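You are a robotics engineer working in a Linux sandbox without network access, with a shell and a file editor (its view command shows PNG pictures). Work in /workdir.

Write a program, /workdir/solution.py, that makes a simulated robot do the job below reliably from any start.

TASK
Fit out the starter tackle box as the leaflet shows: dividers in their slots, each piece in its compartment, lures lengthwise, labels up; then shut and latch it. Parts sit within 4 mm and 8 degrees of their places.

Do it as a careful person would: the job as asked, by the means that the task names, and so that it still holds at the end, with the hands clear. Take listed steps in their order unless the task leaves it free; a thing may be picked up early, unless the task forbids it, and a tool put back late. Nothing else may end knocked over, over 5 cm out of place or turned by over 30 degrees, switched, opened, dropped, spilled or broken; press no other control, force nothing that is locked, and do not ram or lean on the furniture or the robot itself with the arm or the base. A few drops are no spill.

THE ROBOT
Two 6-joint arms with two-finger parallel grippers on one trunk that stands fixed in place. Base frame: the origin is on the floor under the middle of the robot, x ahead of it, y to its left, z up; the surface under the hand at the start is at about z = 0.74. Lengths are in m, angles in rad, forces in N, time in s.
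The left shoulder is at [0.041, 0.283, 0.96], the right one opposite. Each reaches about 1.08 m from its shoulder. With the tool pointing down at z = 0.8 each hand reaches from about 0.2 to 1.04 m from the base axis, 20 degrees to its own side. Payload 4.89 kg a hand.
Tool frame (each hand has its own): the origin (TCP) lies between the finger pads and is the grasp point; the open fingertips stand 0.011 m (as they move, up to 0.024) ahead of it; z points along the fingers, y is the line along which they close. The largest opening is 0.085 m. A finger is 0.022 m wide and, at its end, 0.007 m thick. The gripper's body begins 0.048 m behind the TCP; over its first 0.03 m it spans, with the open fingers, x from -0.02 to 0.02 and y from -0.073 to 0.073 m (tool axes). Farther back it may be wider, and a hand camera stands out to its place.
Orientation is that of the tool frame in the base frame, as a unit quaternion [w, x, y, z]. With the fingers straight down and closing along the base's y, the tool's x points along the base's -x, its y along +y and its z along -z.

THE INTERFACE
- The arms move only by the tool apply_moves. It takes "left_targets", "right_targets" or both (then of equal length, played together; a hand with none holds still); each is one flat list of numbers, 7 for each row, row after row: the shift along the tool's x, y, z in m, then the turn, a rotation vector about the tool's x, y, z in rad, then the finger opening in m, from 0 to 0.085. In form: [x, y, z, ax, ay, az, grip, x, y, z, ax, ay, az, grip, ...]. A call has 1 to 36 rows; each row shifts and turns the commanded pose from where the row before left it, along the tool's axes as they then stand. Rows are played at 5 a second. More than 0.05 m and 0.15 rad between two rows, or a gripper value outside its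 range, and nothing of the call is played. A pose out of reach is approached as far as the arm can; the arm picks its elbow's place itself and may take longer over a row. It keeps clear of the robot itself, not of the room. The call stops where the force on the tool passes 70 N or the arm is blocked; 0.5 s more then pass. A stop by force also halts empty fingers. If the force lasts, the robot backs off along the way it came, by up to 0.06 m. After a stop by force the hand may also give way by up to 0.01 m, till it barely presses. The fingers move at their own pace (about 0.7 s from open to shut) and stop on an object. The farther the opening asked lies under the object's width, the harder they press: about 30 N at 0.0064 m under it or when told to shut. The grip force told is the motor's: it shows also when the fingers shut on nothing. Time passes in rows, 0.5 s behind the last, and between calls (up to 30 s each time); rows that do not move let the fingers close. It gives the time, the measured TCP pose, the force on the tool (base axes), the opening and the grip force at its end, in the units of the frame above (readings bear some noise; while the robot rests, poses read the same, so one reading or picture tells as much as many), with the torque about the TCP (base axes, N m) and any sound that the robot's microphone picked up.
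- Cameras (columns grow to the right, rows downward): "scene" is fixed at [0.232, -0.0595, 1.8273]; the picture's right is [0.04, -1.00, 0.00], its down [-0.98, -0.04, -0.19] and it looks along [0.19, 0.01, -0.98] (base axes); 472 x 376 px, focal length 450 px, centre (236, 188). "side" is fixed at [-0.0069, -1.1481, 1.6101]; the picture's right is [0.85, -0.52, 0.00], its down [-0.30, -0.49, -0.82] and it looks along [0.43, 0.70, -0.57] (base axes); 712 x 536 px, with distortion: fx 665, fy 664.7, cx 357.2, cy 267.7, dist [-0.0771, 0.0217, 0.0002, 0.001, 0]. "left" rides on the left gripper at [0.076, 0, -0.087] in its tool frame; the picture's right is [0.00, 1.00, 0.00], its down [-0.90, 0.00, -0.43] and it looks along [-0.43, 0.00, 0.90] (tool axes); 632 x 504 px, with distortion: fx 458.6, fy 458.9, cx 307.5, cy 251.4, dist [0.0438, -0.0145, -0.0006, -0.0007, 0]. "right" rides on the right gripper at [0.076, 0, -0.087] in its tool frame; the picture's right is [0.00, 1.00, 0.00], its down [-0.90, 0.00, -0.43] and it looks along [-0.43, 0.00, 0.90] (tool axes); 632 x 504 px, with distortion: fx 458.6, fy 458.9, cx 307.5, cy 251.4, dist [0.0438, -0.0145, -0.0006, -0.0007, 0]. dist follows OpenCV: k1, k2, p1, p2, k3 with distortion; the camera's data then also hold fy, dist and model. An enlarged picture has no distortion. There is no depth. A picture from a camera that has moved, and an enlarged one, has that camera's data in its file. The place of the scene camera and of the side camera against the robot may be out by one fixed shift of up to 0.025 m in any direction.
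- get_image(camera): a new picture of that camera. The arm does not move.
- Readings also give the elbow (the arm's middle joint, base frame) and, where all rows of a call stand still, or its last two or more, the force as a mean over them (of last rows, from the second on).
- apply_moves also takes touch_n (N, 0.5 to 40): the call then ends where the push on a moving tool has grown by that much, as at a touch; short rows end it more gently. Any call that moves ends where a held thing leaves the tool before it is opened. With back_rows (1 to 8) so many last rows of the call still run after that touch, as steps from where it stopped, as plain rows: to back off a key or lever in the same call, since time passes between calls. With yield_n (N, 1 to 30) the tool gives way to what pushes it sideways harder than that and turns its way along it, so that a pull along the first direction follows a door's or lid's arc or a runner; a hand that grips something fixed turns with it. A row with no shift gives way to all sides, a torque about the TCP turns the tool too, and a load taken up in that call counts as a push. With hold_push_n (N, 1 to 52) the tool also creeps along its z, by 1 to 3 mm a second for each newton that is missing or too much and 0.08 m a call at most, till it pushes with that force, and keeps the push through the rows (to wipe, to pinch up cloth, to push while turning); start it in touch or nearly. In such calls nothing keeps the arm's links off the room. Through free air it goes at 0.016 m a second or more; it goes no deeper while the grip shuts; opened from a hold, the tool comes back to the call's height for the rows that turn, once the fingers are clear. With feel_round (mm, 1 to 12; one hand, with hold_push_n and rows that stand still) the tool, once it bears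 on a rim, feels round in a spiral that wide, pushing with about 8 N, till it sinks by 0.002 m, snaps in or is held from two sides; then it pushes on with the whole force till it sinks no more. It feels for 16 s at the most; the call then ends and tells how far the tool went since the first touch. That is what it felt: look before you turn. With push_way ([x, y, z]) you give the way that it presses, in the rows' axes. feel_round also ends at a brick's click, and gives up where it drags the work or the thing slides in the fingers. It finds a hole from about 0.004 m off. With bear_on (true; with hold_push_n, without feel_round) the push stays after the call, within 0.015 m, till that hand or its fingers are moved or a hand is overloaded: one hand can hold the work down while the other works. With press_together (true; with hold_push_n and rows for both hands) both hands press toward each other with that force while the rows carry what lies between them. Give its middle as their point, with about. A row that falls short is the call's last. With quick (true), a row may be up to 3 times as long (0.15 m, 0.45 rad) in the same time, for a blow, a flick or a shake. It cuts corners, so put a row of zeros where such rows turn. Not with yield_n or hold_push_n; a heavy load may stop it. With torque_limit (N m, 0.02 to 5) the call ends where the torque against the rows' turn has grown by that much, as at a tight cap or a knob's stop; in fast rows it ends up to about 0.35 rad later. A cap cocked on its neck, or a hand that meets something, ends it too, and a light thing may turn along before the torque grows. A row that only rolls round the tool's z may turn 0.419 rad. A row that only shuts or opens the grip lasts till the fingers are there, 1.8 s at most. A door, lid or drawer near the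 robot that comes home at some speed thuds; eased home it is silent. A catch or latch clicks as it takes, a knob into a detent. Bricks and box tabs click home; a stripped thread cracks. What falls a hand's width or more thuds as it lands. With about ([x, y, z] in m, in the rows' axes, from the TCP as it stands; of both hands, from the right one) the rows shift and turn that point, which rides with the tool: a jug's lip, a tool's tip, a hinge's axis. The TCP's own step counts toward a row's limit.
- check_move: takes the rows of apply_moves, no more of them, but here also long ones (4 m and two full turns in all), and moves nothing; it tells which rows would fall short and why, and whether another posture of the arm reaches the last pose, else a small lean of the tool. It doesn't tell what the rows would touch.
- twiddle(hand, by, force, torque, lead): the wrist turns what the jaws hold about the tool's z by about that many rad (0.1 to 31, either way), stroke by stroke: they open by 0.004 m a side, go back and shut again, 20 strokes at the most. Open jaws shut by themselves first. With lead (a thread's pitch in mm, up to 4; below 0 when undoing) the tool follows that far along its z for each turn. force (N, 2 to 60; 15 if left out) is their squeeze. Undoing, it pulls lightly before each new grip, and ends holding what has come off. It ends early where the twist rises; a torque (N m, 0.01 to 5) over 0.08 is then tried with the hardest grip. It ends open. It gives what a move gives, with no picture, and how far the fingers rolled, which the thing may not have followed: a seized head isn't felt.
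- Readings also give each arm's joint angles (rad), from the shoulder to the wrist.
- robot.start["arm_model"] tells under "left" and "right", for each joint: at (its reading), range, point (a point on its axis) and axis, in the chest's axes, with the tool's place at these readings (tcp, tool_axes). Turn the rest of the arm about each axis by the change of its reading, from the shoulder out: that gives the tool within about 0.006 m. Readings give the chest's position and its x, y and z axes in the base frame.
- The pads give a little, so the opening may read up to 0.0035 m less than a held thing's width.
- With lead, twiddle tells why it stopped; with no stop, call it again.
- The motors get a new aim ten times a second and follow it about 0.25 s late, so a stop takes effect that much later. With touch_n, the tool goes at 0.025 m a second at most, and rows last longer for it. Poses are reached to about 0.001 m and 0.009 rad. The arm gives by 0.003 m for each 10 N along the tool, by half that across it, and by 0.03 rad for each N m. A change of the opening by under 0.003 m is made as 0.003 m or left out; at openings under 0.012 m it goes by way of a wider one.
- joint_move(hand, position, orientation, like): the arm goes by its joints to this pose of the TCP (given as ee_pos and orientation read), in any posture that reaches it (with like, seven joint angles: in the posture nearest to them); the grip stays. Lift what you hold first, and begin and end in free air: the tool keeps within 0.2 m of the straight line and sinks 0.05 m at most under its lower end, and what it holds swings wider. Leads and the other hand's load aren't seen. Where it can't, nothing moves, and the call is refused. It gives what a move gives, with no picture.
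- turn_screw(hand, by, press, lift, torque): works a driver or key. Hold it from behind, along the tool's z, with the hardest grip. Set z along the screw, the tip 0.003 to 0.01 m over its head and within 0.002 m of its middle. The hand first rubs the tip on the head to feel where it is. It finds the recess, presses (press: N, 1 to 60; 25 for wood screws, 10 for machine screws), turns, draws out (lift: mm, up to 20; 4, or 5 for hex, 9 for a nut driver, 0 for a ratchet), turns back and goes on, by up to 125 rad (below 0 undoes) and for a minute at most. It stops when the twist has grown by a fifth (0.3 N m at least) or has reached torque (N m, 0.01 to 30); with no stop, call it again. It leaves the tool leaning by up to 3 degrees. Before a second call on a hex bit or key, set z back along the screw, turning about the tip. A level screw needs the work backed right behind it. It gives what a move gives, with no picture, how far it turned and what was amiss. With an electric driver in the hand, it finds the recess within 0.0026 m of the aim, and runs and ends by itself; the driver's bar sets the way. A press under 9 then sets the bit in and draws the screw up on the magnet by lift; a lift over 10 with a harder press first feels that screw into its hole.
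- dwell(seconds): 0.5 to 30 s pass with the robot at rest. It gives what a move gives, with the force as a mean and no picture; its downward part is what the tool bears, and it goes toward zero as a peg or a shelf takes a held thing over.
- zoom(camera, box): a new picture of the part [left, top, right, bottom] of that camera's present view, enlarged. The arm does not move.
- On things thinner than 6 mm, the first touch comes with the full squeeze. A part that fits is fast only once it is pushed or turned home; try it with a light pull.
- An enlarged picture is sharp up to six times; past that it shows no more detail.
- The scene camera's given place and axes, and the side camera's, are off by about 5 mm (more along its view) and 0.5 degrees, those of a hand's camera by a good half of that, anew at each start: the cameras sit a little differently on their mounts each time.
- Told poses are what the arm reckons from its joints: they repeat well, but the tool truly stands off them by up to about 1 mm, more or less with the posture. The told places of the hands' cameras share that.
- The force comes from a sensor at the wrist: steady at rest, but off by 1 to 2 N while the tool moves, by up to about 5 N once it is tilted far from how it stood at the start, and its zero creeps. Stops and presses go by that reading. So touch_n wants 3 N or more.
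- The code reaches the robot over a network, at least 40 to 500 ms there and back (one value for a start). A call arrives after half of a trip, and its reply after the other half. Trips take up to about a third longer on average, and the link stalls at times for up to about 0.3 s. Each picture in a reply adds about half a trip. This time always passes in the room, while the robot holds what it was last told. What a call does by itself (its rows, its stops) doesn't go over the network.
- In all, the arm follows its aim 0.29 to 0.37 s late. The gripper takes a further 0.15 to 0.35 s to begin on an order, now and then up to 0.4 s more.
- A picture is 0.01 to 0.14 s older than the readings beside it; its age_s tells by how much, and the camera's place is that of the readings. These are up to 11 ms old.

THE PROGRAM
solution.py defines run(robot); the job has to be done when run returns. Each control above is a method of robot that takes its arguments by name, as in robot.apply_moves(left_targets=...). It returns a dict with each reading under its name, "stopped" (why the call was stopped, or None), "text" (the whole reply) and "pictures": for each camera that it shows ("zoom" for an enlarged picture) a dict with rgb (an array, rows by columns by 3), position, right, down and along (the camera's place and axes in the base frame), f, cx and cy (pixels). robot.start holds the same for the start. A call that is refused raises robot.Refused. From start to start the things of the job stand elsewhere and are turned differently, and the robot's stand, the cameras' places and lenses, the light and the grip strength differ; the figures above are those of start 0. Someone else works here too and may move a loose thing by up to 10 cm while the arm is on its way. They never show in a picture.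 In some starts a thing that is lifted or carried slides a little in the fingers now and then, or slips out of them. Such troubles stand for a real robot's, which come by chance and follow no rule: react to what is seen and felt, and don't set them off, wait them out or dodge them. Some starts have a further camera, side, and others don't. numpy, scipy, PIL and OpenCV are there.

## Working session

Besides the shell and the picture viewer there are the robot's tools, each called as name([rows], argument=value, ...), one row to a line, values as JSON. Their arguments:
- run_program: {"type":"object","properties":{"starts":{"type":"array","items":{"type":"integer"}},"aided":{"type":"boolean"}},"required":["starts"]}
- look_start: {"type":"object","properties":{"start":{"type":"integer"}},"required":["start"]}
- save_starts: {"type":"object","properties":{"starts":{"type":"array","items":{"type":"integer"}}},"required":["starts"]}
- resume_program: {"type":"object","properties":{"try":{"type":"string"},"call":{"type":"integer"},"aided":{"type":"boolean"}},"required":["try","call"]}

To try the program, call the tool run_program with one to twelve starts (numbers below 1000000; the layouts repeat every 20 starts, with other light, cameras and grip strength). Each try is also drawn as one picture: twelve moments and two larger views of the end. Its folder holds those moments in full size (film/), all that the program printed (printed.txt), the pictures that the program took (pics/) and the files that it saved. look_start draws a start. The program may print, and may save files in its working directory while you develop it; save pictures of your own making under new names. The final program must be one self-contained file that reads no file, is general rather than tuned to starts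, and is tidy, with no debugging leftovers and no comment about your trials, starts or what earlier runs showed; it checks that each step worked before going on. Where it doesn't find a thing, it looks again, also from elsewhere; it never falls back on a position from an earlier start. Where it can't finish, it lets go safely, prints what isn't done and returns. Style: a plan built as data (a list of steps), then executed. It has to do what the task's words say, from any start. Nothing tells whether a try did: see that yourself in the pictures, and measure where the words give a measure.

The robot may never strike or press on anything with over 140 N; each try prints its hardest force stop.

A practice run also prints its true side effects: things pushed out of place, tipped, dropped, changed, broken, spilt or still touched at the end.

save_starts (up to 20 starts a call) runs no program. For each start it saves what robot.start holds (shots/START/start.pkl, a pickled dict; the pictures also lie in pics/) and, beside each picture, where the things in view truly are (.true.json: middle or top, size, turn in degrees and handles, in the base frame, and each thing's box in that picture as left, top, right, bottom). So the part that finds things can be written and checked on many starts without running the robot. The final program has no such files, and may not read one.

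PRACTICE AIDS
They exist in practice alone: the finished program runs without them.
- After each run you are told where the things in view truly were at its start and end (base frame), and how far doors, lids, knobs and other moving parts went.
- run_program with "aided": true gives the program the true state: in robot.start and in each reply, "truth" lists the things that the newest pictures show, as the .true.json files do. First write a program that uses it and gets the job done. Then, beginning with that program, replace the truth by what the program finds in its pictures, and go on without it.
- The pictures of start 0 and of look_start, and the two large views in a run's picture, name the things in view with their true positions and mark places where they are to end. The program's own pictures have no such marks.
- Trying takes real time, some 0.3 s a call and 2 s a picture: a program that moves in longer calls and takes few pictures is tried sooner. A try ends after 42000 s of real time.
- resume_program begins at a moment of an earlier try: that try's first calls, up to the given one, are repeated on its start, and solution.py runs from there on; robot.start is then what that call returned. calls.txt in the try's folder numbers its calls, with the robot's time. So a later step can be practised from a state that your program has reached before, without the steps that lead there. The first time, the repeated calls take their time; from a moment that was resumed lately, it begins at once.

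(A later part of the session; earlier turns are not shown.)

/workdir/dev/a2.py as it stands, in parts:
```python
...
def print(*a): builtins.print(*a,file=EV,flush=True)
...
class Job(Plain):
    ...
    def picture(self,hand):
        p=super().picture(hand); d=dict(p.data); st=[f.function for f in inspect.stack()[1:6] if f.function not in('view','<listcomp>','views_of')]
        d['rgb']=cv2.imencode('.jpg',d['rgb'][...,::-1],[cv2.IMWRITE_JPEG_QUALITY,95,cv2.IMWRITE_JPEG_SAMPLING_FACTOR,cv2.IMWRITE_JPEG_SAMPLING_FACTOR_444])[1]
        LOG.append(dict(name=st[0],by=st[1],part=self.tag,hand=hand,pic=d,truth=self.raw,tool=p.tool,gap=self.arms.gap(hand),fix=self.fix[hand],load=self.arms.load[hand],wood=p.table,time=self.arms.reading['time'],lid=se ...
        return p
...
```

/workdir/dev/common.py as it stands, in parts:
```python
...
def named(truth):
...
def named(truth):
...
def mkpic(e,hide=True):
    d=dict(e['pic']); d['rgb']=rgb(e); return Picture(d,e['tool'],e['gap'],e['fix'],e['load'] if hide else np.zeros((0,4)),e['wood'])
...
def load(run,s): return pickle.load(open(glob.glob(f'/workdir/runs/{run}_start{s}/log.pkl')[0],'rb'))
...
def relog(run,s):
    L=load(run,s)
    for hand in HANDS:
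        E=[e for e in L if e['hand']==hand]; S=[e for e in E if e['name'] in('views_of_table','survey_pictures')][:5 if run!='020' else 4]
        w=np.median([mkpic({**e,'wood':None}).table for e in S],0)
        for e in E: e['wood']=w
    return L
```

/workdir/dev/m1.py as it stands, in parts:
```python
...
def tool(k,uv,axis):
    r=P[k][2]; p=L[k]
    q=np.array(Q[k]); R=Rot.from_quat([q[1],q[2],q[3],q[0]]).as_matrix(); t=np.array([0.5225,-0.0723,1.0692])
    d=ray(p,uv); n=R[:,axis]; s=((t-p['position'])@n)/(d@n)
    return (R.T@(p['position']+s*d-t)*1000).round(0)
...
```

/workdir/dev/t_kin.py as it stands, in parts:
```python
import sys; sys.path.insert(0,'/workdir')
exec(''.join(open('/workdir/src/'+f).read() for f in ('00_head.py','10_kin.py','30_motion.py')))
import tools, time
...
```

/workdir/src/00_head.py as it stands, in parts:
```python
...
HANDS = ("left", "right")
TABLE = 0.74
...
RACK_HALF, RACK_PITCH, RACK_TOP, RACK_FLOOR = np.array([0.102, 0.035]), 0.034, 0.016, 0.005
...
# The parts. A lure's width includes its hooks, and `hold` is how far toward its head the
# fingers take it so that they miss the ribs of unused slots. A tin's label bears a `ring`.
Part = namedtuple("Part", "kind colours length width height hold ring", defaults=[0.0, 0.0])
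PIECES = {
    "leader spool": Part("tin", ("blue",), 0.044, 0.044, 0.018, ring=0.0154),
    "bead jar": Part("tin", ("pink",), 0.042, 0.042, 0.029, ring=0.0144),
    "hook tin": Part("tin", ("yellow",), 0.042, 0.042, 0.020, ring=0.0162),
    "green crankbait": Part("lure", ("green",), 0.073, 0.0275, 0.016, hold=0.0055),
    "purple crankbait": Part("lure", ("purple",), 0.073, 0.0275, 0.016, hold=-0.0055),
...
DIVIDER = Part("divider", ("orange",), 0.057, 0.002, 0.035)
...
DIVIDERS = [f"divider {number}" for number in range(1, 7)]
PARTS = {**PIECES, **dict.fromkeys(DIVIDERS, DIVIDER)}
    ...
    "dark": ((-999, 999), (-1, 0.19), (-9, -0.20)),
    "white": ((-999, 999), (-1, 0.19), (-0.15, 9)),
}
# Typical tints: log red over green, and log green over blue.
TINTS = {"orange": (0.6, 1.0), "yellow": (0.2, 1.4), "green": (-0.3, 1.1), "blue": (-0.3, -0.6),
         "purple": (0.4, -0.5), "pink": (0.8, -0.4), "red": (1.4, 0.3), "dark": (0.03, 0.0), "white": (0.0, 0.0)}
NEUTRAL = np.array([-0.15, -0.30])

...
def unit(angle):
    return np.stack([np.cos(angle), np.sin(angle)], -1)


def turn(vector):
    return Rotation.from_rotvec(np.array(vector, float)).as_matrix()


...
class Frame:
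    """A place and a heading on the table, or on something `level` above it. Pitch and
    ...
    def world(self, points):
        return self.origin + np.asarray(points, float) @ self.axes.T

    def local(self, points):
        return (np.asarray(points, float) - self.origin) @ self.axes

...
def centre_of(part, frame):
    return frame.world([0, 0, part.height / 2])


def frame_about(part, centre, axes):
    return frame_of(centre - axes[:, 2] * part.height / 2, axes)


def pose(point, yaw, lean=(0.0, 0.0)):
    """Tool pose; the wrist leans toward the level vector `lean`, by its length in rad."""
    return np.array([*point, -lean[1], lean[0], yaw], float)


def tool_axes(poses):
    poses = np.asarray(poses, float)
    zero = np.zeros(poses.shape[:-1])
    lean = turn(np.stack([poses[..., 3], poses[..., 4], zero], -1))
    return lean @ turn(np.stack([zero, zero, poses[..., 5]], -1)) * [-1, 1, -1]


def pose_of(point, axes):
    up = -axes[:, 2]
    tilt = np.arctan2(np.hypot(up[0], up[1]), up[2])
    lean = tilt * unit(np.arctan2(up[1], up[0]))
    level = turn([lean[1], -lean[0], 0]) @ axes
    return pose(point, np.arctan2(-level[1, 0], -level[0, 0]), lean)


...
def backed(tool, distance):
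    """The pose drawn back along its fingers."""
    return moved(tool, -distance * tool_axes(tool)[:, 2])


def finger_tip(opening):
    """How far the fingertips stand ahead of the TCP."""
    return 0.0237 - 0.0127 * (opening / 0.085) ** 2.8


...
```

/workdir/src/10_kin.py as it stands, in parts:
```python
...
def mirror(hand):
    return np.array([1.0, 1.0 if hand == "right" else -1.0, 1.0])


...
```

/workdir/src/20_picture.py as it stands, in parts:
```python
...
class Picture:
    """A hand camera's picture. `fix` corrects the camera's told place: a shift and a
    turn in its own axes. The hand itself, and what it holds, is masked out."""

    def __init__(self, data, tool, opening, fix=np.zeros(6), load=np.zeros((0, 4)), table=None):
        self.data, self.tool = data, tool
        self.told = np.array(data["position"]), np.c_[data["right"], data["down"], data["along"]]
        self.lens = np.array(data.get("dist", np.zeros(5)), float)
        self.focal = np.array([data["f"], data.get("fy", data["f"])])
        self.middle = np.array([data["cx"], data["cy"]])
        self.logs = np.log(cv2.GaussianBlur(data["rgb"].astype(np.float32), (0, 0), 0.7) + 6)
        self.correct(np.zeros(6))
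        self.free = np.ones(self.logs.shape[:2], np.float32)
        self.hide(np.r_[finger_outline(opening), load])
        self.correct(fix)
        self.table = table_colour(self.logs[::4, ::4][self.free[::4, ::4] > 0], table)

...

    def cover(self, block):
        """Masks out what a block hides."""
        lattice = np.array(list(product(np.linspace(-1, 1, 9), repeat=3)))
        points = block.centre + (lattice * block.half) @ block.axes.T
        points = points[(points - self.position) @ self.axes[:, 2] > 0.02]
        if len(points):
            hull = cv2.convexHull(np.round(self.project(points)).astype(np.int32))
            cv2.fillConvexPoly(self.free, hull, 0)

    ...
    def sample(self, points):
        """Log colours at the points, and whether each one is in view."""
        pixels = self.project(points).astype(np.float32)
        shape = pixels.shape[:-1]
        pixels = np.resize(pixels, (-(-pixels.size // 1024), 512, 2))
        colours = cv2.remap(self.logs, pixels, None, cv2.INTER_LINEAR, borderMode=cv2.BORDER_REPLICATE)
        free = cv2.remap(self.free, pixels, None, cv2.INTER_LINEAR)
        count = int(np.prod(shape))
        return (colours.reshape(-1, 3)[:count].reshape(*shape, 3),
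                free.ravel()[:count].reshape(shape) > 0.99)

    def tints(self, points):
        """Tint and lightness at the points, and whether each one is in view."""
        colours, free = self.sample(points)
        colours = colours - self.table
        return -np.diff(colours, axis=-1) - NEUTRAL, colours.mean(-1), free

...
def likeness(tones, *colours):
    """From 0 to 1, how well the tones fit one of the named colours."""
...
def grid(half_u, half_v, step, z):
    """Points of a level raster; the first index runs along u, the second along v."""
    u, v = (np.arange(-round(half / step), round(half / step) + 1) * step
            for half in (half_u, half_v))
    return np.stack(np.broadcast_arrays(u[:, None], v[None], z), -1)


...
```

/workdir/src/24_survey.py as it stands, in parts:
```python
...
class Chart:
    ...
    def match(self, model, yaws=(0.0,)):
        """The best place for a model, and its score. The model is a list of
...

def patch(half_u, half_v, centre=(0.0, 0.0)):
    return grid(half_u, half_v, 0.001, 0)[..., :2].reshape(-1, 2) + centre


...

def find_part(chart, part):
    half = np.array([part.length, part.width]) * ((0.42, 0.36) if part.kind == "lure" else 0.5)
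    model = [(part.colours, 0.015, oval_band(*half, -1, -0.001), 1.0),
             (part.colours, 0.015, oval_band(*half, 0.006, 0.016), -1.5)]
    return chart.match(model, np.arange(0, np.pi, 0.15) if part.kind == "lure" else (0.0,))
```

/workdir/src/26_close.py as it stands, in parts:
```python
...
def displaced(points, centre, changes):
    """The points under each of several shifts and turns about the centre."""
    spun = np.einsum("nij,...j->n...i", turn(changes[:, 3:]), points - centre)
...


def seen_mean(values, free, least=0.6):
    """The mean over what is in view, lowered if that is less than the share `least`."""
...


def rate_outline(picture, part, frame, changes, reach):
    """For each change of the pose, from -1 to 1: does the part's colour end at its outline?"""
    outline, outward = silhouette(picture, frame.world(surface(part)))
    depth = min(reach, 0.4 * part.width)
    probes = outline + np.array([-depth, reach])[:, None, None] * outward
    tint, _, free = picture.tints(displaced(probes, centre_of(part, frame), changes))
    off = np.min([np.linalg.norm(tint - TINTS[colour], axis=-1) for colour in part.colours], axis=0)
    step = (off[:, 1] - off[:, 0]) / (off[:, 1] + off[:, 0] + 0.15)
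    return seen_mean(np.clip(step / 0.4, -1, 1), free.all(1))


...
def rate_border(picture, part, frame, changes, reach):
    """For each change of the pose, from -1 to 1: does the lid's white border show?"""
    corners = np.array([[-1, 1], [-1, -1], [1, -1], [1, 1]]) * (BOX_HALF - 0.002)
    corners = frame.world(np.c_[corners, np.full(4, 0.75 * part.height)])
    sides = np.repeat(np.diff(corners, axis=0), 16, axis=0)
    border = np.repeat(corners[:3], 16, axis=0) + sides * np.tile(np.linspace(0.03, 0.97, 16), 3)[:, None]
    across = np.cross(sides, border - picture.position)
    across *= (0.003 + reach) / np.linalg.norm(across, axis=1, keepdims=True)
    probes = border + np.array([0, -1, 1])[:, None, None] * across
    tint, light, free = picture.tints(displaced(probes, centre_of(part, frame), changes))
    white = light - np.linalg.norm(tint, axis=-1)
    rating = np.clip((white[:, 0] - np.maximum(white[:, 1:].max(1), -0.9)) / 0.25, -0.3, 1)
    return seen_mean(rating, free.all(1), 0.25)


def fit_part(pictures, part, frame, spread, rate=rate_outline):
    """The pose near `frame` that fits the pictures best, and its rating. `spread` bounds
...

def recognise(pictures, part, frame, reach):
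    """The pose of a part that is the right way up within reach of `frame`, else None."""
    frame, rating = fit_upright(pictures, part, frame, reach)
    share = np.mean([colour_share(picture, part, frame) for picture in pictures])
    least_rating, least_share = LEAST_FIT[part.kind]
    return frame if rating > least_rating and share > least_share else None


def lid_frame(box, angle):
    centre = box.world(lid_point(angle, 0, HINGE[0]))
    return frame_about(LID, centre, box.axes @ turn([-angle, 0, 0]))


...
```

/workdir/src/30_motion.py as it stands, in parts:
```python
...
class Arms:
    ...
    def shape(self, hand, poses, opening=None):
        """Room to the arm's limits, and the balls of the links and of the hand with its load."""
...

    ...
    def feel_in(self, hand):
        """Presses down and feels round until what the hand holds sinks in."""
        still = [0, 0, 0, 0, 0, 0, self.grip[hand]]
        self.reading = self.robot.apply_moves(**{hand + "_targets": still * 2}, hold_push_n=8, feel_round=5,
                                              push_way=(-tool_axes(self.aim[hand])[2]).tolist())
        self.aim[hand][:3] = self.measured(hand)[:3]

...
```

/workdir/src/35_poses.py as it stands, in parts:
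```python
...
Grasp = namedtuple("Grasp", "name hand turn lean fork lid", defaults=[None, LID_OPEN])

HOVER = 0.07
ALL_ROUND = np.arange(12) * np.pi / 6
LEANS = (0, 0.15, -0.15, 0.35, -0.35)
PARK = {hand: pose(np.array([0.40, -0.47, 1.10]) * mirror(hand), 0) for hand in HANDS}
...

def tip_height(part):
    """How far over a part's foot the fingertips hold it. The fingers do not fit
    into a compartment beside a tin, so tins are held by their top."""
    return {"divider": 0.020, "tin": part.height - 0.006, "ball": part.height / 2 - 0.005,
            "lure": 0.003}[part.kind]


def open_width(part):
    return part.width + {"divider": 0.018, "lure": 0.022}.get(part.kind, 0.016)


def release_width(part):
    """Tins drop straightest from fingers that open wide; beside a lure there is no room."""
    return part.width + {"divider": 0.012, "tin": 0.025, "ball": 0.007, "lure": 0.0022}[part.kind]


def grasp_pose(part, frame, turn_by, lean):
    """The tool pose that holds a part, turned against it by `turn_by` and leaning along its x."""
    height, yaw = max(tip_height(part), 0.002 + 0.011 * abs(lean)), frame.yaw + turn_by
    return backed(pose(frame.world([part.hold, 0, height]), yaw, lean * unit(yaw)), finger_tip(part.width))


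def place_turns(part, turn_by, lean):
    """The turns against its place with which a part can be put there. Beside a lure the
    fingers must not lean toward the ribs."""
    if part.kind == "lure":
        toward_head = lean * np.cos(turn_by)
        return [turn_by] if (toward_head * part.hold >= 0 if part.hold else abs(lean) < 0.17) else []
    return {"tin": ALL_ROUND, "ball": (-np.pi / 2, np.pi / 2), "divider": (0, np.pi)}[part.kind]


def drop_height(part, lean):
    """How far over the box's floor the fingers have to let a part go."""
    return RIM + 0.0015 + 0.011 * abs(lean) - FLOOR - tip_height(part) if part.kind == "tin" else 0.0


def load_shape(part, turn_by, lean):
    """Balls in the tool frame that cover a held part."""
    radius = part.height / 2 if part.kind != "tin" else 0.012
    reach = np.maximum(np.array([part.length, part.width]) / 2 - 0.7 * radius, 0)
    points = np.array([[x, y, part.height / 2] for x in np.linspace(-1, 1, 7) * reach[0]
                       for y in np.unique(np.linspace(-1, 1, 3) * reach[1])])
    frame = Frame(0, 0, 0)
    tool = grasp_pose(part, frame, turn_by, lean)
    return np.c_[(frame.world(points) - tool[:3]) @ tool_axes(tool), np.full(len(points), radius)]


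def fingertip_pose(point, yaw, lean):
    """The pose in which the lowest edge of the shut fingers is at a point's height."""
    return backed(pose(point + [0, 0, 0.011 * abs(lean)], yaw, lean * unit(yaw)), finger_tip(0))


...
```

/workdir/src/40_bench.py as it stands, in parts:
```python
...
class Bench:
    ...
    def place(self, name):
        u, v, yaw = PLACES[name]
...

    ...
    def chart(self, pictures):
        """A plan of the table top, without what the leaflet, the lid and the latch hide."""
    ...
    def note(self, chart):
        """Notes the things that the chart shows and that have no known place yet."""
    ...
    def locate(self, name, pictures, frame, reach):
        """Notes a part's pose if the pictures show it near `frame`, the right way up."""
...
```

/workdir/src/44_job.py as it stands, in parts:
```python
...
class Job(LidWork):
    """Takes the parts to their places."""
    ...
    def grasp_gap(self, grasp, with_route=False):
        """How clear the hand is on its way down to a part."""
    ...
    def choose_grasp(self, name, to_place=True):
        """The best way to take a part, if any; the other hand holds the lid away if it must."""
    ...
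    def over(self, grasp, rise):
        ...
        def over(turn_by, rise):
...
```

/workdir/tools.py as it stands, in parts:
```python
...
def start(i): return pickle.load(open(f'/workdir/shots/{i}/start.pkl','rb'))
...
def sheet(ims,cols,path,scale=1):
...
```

View /workdir/v/a.png

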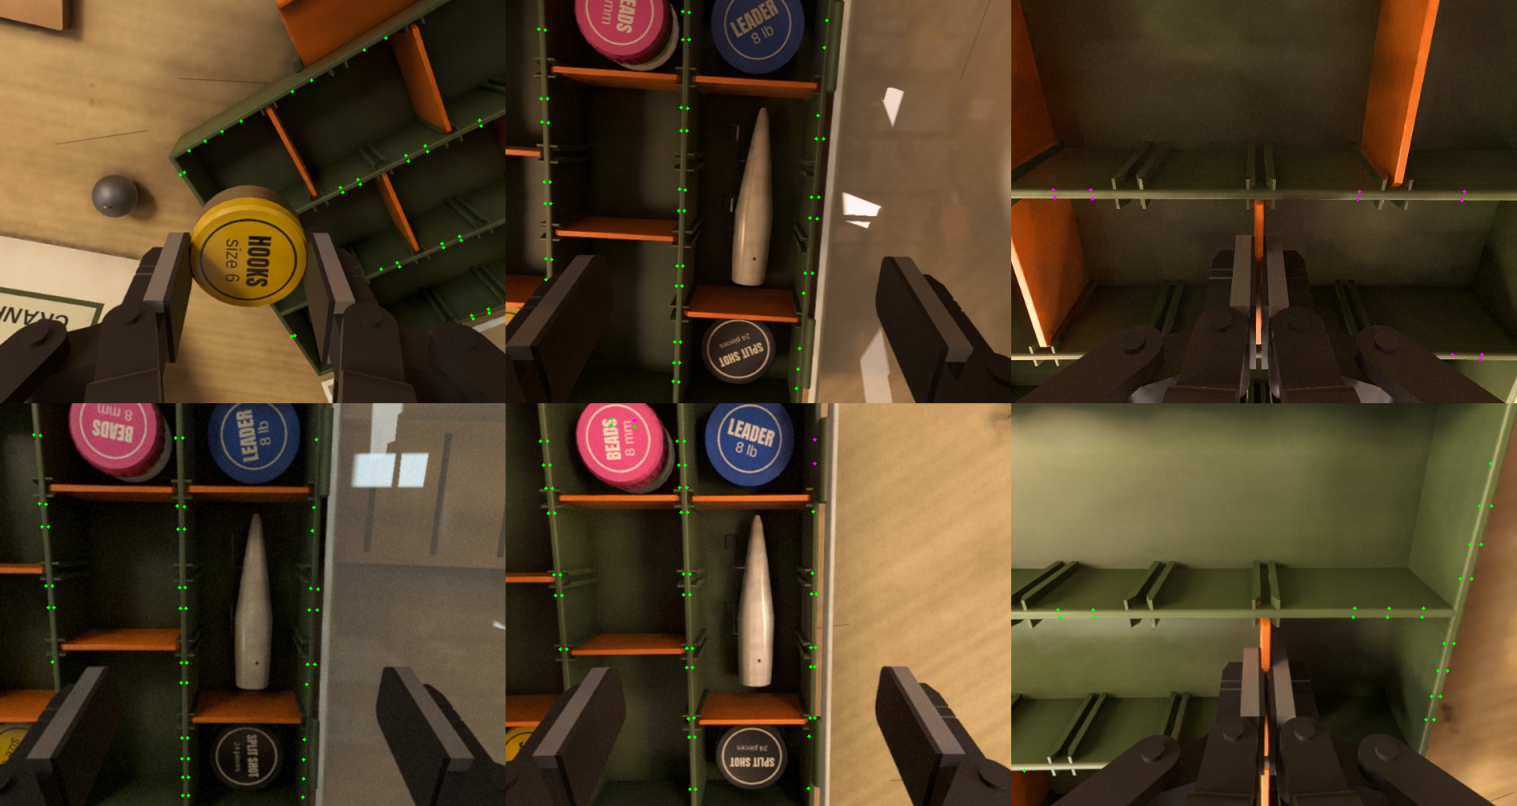

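```bash
cd /workdir; grep -n -A14 "stow divider 5" runs/022_start123/events.txt | head -30; cat > dev/x.py <<'EOF'
exec(open('/workdir/dev/common.py').read())
L=relog('022',123); E=[e for e in L if e['part']=='divider 5']
print([(e['name'],round(e['time'])) for e in E])
E=[e for e in E if e['name']=='examine'][-3:]
T=named(E[-1]['truth']); print({k:v for k,v in T.items() if 'divider' in k and k[-1] in '456'})
P=[mkpic(e) for e in E]
tools.sheet([p.data['rgb'] for p in P],3,'v/a.png',.8)
EOF
python3 dev/x.py; grep -h -B2 "left the tool" runs/02[02]_start*/events.txt runs/020_start*/printed.txt | cut -c1-150 | head -40
```

```text
23:206 > stow divider 5
24-  206 pick left lean 0 
25-  217 STOP stopped in row 4 (left hand): the held thing left the tool; the commanded pose is now the measured one
26:stow divider 5: the divider 5 has not come along
27:stow divider 5: no hand can take the divider 5
28:stow divider 5: no hand can take the divider 5
29:stow divider 5: no hand can take the divider 5
30:stow divider 5: no hand can take the divider 5
31-238 > stow divider 6
32-stow divider 6: no hand can take the divider 6
33-stow divider 6: no hand can take the divider 6
34-stow divider 6: no hand can take the divider 6
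35-stow divider 6: no hand can take the divider 6
36-stow divider 6: no hand can take the divider 6
37:238 > stow divider 5
38:stow divider 5: no hand can take the divider 5
39:stow divider 5: no hand can take the divider 5
40:stow divider 5: no hand can take the divider 5
41:stow divider 5: no hand can take the divider 5
42:stow divider 5: no hand can take the divider 5
43-238 > stow divider 6
44-stow divider 6: no hand can take the divider 6
45-stow divider 6: no hand can take the divider 6
46-stow divider 6: no hand can take the divider 6
47-stow divider 6: no hand can take the divider 6
48-stow divider 6: no hand can take the divider 6
49:Not done: stow divider 5, stow divider 6, stow leader spool, stow split shot tin, stow bead jar, stow hook tin, stow popper, stow green crankbait, stow purple crankbait, stow bobber, stow sinker, shut lid, latch
[('aim_at', 209), ('examine', 219), ('examine', 223)]
{'divider 4': {'name': 'divider', 'centre': [0.571, -0.114, 0.761], 'size': [0.002, 0.057, 0.035], 'yaw': -139.0, 'tilt': 0, 'foot_top_z': [0.744, 0.779]}, 'divider 5': {'name': 'divider', 'centre': [0.696, 0.116, 0.768], 'size': [0.002, 0.057, 0.035], 'yaw': -89.0, 'tilt': 13, 'foot_top_z': [0.745, 0.792]}, 'divider 6': {'name': 'divider', 'centre': [0.701, 0.083, 0.762], 'size': [0.002, 0.057, 0.035], 'yaw': -89.0, 'tilt': 0, 'foot_top_z': [0.745, 0.78]}}
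  131 allow [-0.4  0.4  1.8 -2.2 -1.8  3.4] gap 20.5 sq 0 [ 0.2 -0.1  0.2]
  135 gripped [ 0.2 -0.6 -0.2 -4.   0.5  0.5] gap 2.5 sq 18 [0.2 0.1 0.2]
  STOP stopped in row 1 (left hand): the held thing left the tool; the commanded pose is now the measured one
--
  439 gripped [ 0.1  0.  -0.4  0.4  4.5  1.6] gap 44.1 sq 21 [-0.3  0.   0.9]
  held leader spool [-0.1 -0.2 24.4] tilt 0 gap 44.1
  STOP stopped in row 16 (left hand): the held thing left the tool; the commanded pose is now the measured one
  446 heard: thud
TROUBLE stow ['leader spool'] the left hand did not get there: stopped in row 16 (left hand): the held thing left the tool; the commanded pose is now 
--
  File "solution.py", line 771, in travel
    raise Trouble(f"the {hand} hand did not get there: {stopped}")
<run_path>.Trouble: the left hand did not get there: stopped in row 16 (left hand): the held thing left the tool; the commanded pose is now the measur
--
  318 allow [ 0.3  1.1 -0.  -4.4 -3.6  1.7] gap 58.4 sq 0 [ 0.4 -0.6 -0.8]
  321 gripped [ 0.2  0.4 -0.5 -4.4 -3.6  1.2] gap 42.0 sq 36 [ 0.5 -0.6  0.1]
  STOP stopped in row 4 (left hand): the held thing left the tool; the commanded pose is now the measured one
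--
  146 allow [-0.5 -0.8  0.9  0.   0.   1.5] gap 19.9 sq 0 [-0.2  0.5  0.7]
  149 gripped [ 0.2  0.4  0.1  0.  -0.  -2.8] gap 2.3 sq 35 [-0.3 -0.6  1.1]
  STOP stopped in row 4 (left hand): the held thing left the tool; the commanded pose is now the measured one
--
206 > stow divider 5
  206 pick left lean 0 
  217 STOP stopped in row 4 (left hand): the held thing left the tool; the commanded pose is now the measured one
```

View /workdir/v/a.png

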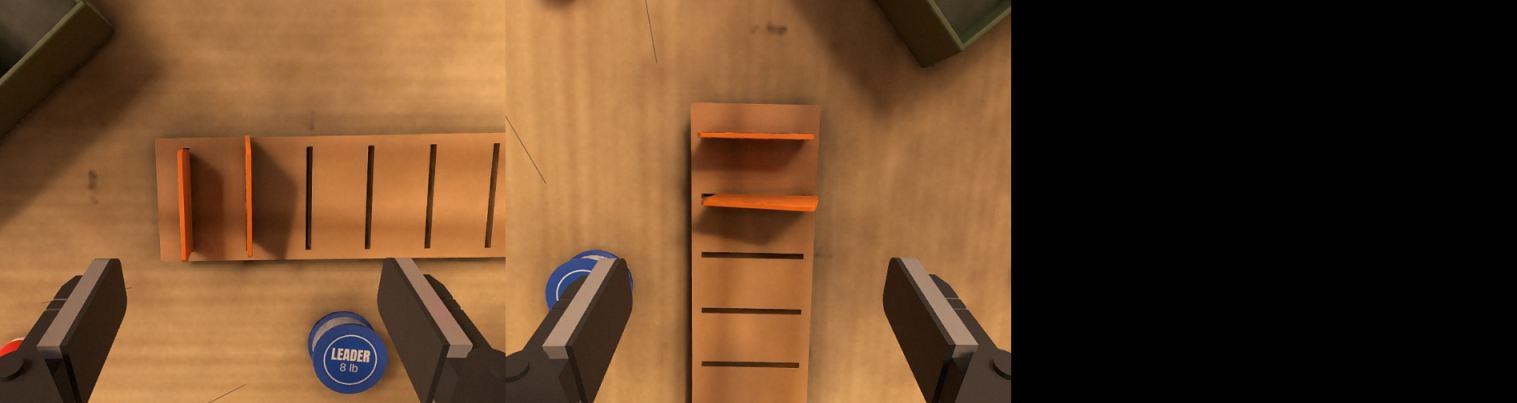

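```bash
cd /workdir; cat dev/t_plan.py; cat >> dev/common.py <<'EOF'
def fake(run,s,e,L):
    """a Job in the state of log entry e"""
    class R: start=tools.start(0)
    job=Job(R()); room=pickle.load(open(glob.glob(f'/workdir/runs/{run}_start{s}/room.pkl')[0],'rb'))
    job.table=(Frame(*room['table'][0],0),room['table'][1]); job.leaflet=Frame(*room['leaflet']); job.box=Frame(*e['box'])
    T={}
    for x in L:
        if x['time']<=e['time'] and len([t for t in x['truth'] if t['name']=='divider'])==6: T.update(named(x['truth']))
    T0=named(L[0]['truth']); job.rack=Frame(*np.mean([T0[n]['centre'][:2] for n in DIVIDERS],0),np.radians(T0['divider 1']['yaw']))
    for n in PARTS:
        t=T[n]; job.seen[n]=Frame(*t['centre'][:2],np.radians(t['yaw'])+np.pi/2*(n in DIVIDERS),t['foot_top_z'][0]-TABLE)
    for h in HANDS: job.arms.aim[h]=PARK[h].copy()
    job.arms.aim[e['hand']]=e['tool'].copy()
    return job
EOF
cat > dev/x.py <<'EOF'
exec(open('/workdir/dev/common.py').read())
L=relog('022',123); E=[e for e in L if e['part']=='divider 5']
job=fake('022',123,E[-1],L); f=job.seen['divider 6']; f5=Frame(*job.seen['divider 5'].xy,f.yaw,RACK_TOP)
print(E[-1]['tool'], job.choose_grasp('divider 6'))
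g=recognise([mkpic(e) for e in E[-2:]],DIVIDER,Frame(*f5.xy,f5.yaw,RACK_FLOOR),.014); print(g.xy,g.yaw,f.yaw,g.level)
job.seen['divider 5']=g; print(job.choose_grasp('divider 6'),job.choose_grasp('divider 5'))
for n in ('divider 5','divider 6'): print([round(job.grasp_gap(Grasp(n,h,t,0)),4) for h in HANDS for t in (0,np.pi)])
EOF
python3 dev/x.py
```

```text
exec(open('/workdir/dev/common.py').read())
rooms=pickle.load(open('/workdir/dev/rooms.pkl','rb'))
class R: start=tools.start(0)
for s in sorted(rooms):
    if len(sys.argv)>1 and str(s) not in sys.argv[1:]: continue
    T=named(tools.truth(s)); j=Job(R); j.arms.aim=dict(PARK); e,l=rooms[s]
    j.table=(Frame(e+.345,0,0),np.array([.345,.6])); j.leaflet=Frame(*l); j.box=tframe(T['box'])
    for n in PARTS:
        j.seen[n]=tframe(T[n]).shifted(0,0,np.pi/2,RACK_FLOOR) if 'div' in n else tframe(T[n])
    j.rack=Frame(*np.mean([j.seen[n].xy for n in DIVIDERS],0),j.seen['divider 1'].yaw-np.pi/2)
    t=time.time(); print(s,end=': ')
    for n in PLACES:
        g=j.choose_grasp(n) or print('relay',end='') or j.choose_grasp(n,False); print(g.hand[0]+('%+.2f'%g.lean if g.lean else '')+('F%.0f'%np.degrees(g.lid) if g.fork else '') if g else 'XXX',end=' ')
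        j.seen[n]=j.place(n)
    print(j.forks(HANDS,0)[0][:],end=' '); j.lid=0
    try: print(j.choose_latching()[0],end=' ')
    except Trouble: print('XXX')
    print('%.0fs'%(time.time()-t))
[ 0.7   0.13  0.86 -0.29 -0.01  1.62] Grasp(name='divider 6', hand='left', turn=0, lean=0, fork=None, lid=np.float64(2.3736477827122884))
[0.7  0.12] 0.01663183593375585 0.01745329251994332 0.0050000000000000044
Grasp(name='divider 6', hand='left', turn=0, lean=0, fork=None, lid=np.float64(2.3736477827122884)) Grasp(name='divider 5', hand='left', turn=0, lean=0, fork=None, lid=np.float64(2.3736477827122884))
[np.float64(0.0089), np.float64(0.0089), np.float64(0.0089), np.float64(0.0089)]
[np.float64(0.0089), np.float64(0.0089), np.float64(0.0089), np.float64(0.0089)]
```

```bash
cd /workdir; head -22 runs/022_start123/events.txt | cut -c1-120; cat > dev/x.py <<'EOF'
exec(open('/workdir/dev/common.py').read())
L=load('022',123); E=[e for e in L if e['part']=='divider 5']
job=fake('022',123,E[-1],L); tr=dict(job.seen); job.seen={}; job.rack=None
job.note(job.chart([mkpic(e) for e in L[:10]]))
for n in DIVIDERS: print(n,job.seen[n].xy*1e3,job.seen[n].yaw)
print(job.bar and job.bar.xy, {n:np.round((job.seen[n].xy-tr[n].xy)*1e3) for n in PIECES})
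for n in DIVIDERS[:4]: job.seen[n]=job.place(n)
job.locate('divider 5',[mkpic(E[0])],job.seen['divider 5'],.014); print(job.seen['divider 5'].xy*1e3)
print(job.locate('divider 5',[mkpic(e) for e in E[1:]],job.seen['divider 5'],.014),job.seen['divider 5'].xy*1e3,job.seen['divider 5'].yaw)
for n in ('divider 5','divider 6'): print([round(job.grasp_gap(Grasp(n,h,t,0)),4) for h in HANDS for t in (0,np.pi)],job.choose_grasp(n))
EOF
python3 dev/x.py
```

```text
0 > survey
  seen 15 rack [695. 173.] bar [ 692. -358.]
12 > calibrate left
44 > calibrate right
67 > survey behind box
  seen 15 rack [695. 173.] bar [ 692. -358.]
67 > stow divider 1
  67 pick left lean 0 
  104 touch 1.0 
105 > stow divider 2
  105 pick left lean 0 
  128 STOP stopped in row 2 (left hand): it sank and bears again, or is held from two sides; the commanded pose is now t
  128 BOX False 0.0 put
  139 touch 1.2 
140 > stow divider 3
  140 pick left lean 0 
  171 touch 0.6 
172 > stow divider 4
  172 pick left lean 0 
  194 STOP stopped in row 2 (left hand): it sank and bears again, or is held from two sides; the commanded pose is now t
  194 BOX False 0.0 put
  205 touch 0.8 
divider 1 [692.52 257.96] 0.029203673205104863
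divider 2 [693.51 223.98] 0.029203673205104863
divider 3 [694.5  189.99] 0.029203673205104863
divider 4 [695.5  156.01] 0.029203673205104863
divider 5 [696.49 122.02] 0.029203673205104863
divider 6 [697.48  88.04] 0.029203673205104863
[1.06 0.48] {'leader spool': array([-4.,  1.]), 'bead jar': array([-3.,  1.]), 'hook tin': array([-2.,  0.]), 'green crankbait': array([-3., -6.]), 'purple crankbait': array([-2., -4.]), 'split shot tin': array([-2., -1.]), 'popper': array([-3., -3.]), 'bobber': array([-2., -0.]), 'sinker': array([-3., -6.])}
[701.08 116.41]
True [697.27 116.86] 0.016283016559302057
[np.float64(0.0038), np.float64(0.0038), np.float64(0.0038), np.float64(0.0038)] None
[np.float64(0.0038), np.float64(0.0038), np.float64(0.0038), np.float64(0.0038)] None
```

```bash
cd /workdir; rm -rf v/src_022; cp -r src v/src_022; cat > dev/ed.py <<'EOF'
def sub(path,old,new,count=1):
    p='/workdir/src/'+path if not path.startswith('/') else path; s=open(p).read()
    assert s.count(old)>=1,(path,old[:60])
    assert count!=1 or s.count(old)==1,('many',path,old[:60])
    open(p,'w').write(s.replace(old,new))
def cut(path,start,end,new):
    p='/workdir/src/'+path if not path.startswith('/') else path; s=open(p).read()
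    a=s.index(start); b=s.index(end,a+1) if end else len(s)
    open(p,'w').write(s[:a]+new+s[b:])
EOF
python3 - <<'EOF'
exec(open('/workdir/dev/ed.py').read())
# ---- head
sub('00_head.py','''# fingers take it so that they miss the ribs of unused slots. A tin's label bears a `ring`.
Part = namedtuple("Part", "kind colours length width height hold ring", defaults=[0.0, 0.0])''',
'''# fingers take it so that they miss the ribs of unused slots. A tin's label bears a `ring`.
# `relief` is how much it counts that the part is lighter than what lies round it.
Part = namedtuple("Part", "kind colours length width height hold ring relief", defaults=[0.0] * 3)''')
sub('00_head.py','''    "white": ((-999, 999), (-1, 0.19), (-0.15, 9)),
''','''    "white": ((-999, 999), (-1, 0.19), (-0.15, 9)),
    "cream": ((-999, 999), (-1, 0.45), (-0.7, 9)),
''')
sub('00_head.py','''"red": (1.4, 0.3), "dark": (0.03, 0.0), "white": (0.0, 0.0)}''','''"red": (1.4, 0.3), "dark": (0.03, 0.0),
         "white": (0.0, 0.0), "cream": (0.1, 0.15)}''')
# ---- picture
sub('20_picture.py','''        self.data, self.tool = data, tool
''','''        self.tool, self.floor = tool, 0.0
''')
sub('20_picture.py','''        count = int(np.prod(shape))
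        return (colours.reshape(-1, 3)[:count].reshape(*shape, 3),
                free.ravel()[:count].reshape(shape) > 0.99)''','''        count = int(np.prod(shape))
        return (colours.reshape(-1, 3)[:count].reshape(*shape, 3),
                (free.ravel()[:count].reshape(shape) > 0.99) & (points[..., 2] > self.floor))''')
sub('20_picture.py','''turn in its own axes. The hand itself, and what it holds, is masked out."""''','''turn in its own axes. The hand itself and what it holds are masked out, and so is
    anything lower than `floor`."""''')
sub('20_picture.py','''    def cover(self, block):
        """Masks out what a block hides."""
        lattice = np.array(list(product(np.linspace(-1, 1, 9), repeat=3)))
        points = block.centre + (lattice * block.half) @ block.axes.T''','''    def cover(self, block, margin):
        """Masks out what a block hides."""
        lattice = np.array(list(product(np.linspace(-1, 1, 9), repeat=3)))
        points = block.centre + (lattice * (block.half + margin)) @ block.axes.T''')
# ---- survey
sub('24_survey.py','''def find_part(chart, part):
''','''def find_part(chart, part):
    if part is DIVIDER:
        return chart.match([(part.colours, 0.015, patch(0.008, 0.008), 1.0)])
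''')
# ---- close
sub('26_close.py','''    tint, _, free = picture.tints(displaced(probes, centre_of(part, frame), changes))
    off =''','''    tint, light, free = picture.tints(displaced(probes, centre_of(part, frame), changes))
    off =''')
sub('26_close.py','''    return seen_mean(np.clip(step / 0.4, -1, 1), free.all(1))''','''    step += part.relief * (light[:, 0] - light[:, 1])
    return seen_mean(np.clip(step / (0.4 + part.relief / 2), -1, 1), free.all(1))''')
sub('26_close.py','''



def recognise(''','''


def shaded(part):
    """How a piece looks on the box's dark floor, where orange dividers tint what is white."""
    return part._replace(colours=("cream",) if part.colours == ("white",) else part.colours, relief=0.8)


def recognise(''')
sub('26_close.py','''def lid_frame(box''','''def carve(pictures, part, place):
    """The biggest lump of space round a place that has the part's colour from all sides."""
    points = np.stack([place.world(grid(0.09, 0.09, 0.002, z - place.level)) for z in np.arange(0, 0.08, 0.002)])
    views = [picture.tones(points) for picture in pictures]
    against = sum((1 - likeness(tones, *part.colours)) * free for tones, free in views)
    lumps, count = ndimage.label((against < 0.5) & (sum(free * 1 for _, free in views) > len(views) / 2))
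    return points[lumps == 1 + np.bincount(lumps.ravel(), minlength=2)[1:].argmax()]


def fit_divider(pictures, lump):
    """A divider's pose however it lies, from the lump that shows it; else None."""
    centre, axes = lump.mean(0), np.linalg.eigh(np.cov(lump.T))[1][:, [2, 0, 1]]
    axes *= np.linalg.det(axes)
    fits = []
    for roll in np.arange(6) * np.pi / 6:
        frame = frame_about(DIVIDER, centre, axes @ turn([roll, 0, 0]))
        for reach in (0.012, 0.008, 0.004):
            frame, rating = fit_part(pictures, DIVIDER, frame, [reach] * 3 + [35 * reach] * 3)
        fits.append((rating, frame))
    rating, frame = max(fits, key=lambda fit: fit[0])
    if rating < 0.5:
        return None
    foot, head = np.median([cut_corners(picture, frame) for picture in pictures], axis=0)
    axes = frame.axes if foot - head + 0.001 * frame.axes[2, 2] > 0 else frame.axes * [-1, 1, -1]
    return frame_about(DIVIDER, centre_of(DIVIDER, frame), axes if axes[2, 1] > 0 else axes * [-1, -1, 1])


def cut_corners(picture, frame):
    """How far the corners are cut off at a divider's foot and at its head; only the foot's are."""
    window, cuts = patch(0.005, 0.005, step=0.0002), []
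    for up, side in product((-1, 1), repeat=2):
        x, z = ((window + [DIVIDER.length / 2 - 0.002, DIVIDER.height / 2 - 0.002]) * [side, up]).T
        tones, free = picture.tones(frame.world(np.c_[x, 0 * x, z + DIVIDER.height / 2]))
        plate = window[likeness(tones, *DIVIDER.colours) > 0.5]
        cuts.append(plate.max(0).sum() - plate.sum(1).max() if free.all() and len(plate) > 400 else 0.0)
    return np.reshape(cuts, (2, 2)).sum(1)


def slot_error(picture, place):
    """How far beside its slot a divider's top shows from straight above; None if it doesn't."""
    top = grid(0.024, 0.008, 0.0005, DIVIDER.height).swapaxes(0, 1)
    tones, free = picture.tones(place.world(top))
    lines = seen_mean(likeness(tones, *DIVIDER.colours), free, 0.25) > 0.6
    return abs(top[lines, 0, 1].mean()) if lines.any() else None


def lid_frame(box''')
sub('24_survey.py','''def patch(half_u, half_v, centre=(0.0, 0.0)):
    return grid(half_u, half_v, 0.001, 0)''','''def patch(half_u, half_v, centre=(0.0, 0.0), step=0.001):
    return grid(half_u, half_v, step, 0)''')
sub('26_close.py','''    lumps, count = ndimage''','''    lumps, _ = ndimage''')
# ---- poses
cut('35_poses.py','def tip_height','def place_turns','''def tip_height(part):
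    """How far over a part's foot the fingertips hold it. The fingers do not fit
    into a compartment beside a tin, so tins are held by their top."""
    return {"divider": 0.020, "tin": part.height - 0.006, "ball": part.height / 2 - 0.005,
            "lure": 0.003, "plate": -0.001, "wheel": part.height / 2 - 0.005}[part.kind]


def open_width(part):
    return part.width + {"divider": 0.016, "lure": 0.022, "plate": 0.012}.get(part.kind, 0.016)


def release_width(part):
    """Tins drop straightest from fingers that open wide; beside a lure there is no room."""
    return part.width + {"tin": 0.025, "ball": 0.007, "lure": 0.0022}.get(part.kind, 0.012)


def as_it_lies(part, frame):
    """A part that has fallen over is picked like an upright one of another shape. Gives
    that part and its frame, or the two that were given."""
    x, y, z = frame.axes.T
    if part is DIVIDER and y[2] > 0.5:
        kind, axes = "plate", np.c_[z, x, y]
    elif part.kind == "tin" and z[2] < -0.7:
        kind, axes = "tin", np.c_[-x, y, -z]
    elif part.kind == "tin" and z[2] < 0.7:
        kind, axes = "wheel", np.c_[y, z, x]
    else:
        return part, frame
    length, width, height = abs(axes.T @ frame.axes) @ [part.length, part.width, part.height]
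    fallen = part._replace(kind=kind, length=length, width=width, height=height)
    return fallen, frame_about(fallen, centre_of(part, frame), axes)


def grasp_turns(part):
    return ALL_ROUND if part.kind in ("tin", "ball") else (0, np.pi)


def grasp_pose(part, frame, turn_by, lean):
    """The tool pose that holds a part, turned against it by `turn_by` and leaning along its x."""
    height = max(tip_height(part), 0.002 + 0.011 * abs(lean)) if part.kind == "lure" else tip_height(part)
    axes = frame.axes @ tool_axes(pose([0, 0, 0], turn_by, lean * unit(turn_by)))
    return backed(pose_of(frame.world([part.hold, 0, height]), axes), finger_tip(part.width))


''')
cut('35_poses.py','def load_shape','def fingertip_pose','''def load_shape(part, frame, tool):
    """Balls in the tool frame that cover a held part."""
    radius = {"tin": 0.012, "plate": 0.007}.get(part.kind, part.height / 2)
    reach = np.maximum(np.array([part.length, part.width]) / 2 - 0.7 * radius, 0)
    points = np.array([[x, y, part.height / 2] for x in np.linspace(-1, 1, 7) * reach[0]
                       for y in np.unique(np.linspace(-1, 1, 3) * reach[1])])
    return np.c_[(frame.world(points) - tool[:3]) @ tool_axes(tool), np.full(len(points), radius)]


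def carried(tool, start, end):
    """The tool pose that takes what the tool holds from one frame to another."""
    return pose_of(end.world(start.local(tool[:3])), end.axes @ start.axes.T @ tool_axes(tool))


def meeting_frames(part, taker):
    """Poses in mid-air in which a part's top is turned toward the hand that takes it over."""
    side = -mirror(taker)[1] * np.pi / 2
    for tilt, way, yaw in product((0.6, 0.8, 1.0, 1.5), (0, 0.4, -0.4), ALL_ROUND):
        axes = tool_axes(pose([0, 0, 0], yaw, tilt * unit(side + way))) * [-1, 1, -1]
        yield frame_about(part, MEETING, axes)


''')
sub('35_poses.py','''HOVER = 0.07
''','''HOVER = 0.07
MEETING = np.array([0.52, 0.0, 1.06])
''')
sub('30_motion.py','feel_round=5','feel_round=3')
EOF
grep -n "\.data" src/*.py dev/a2.py
```

```text
dev/a2.py:36:        p=super().picture(hand); d=dict(p.data); st=[f.function for f in inspect.stack()[1:6] if f.function not in('view','<listcomp>','views_of')]
```

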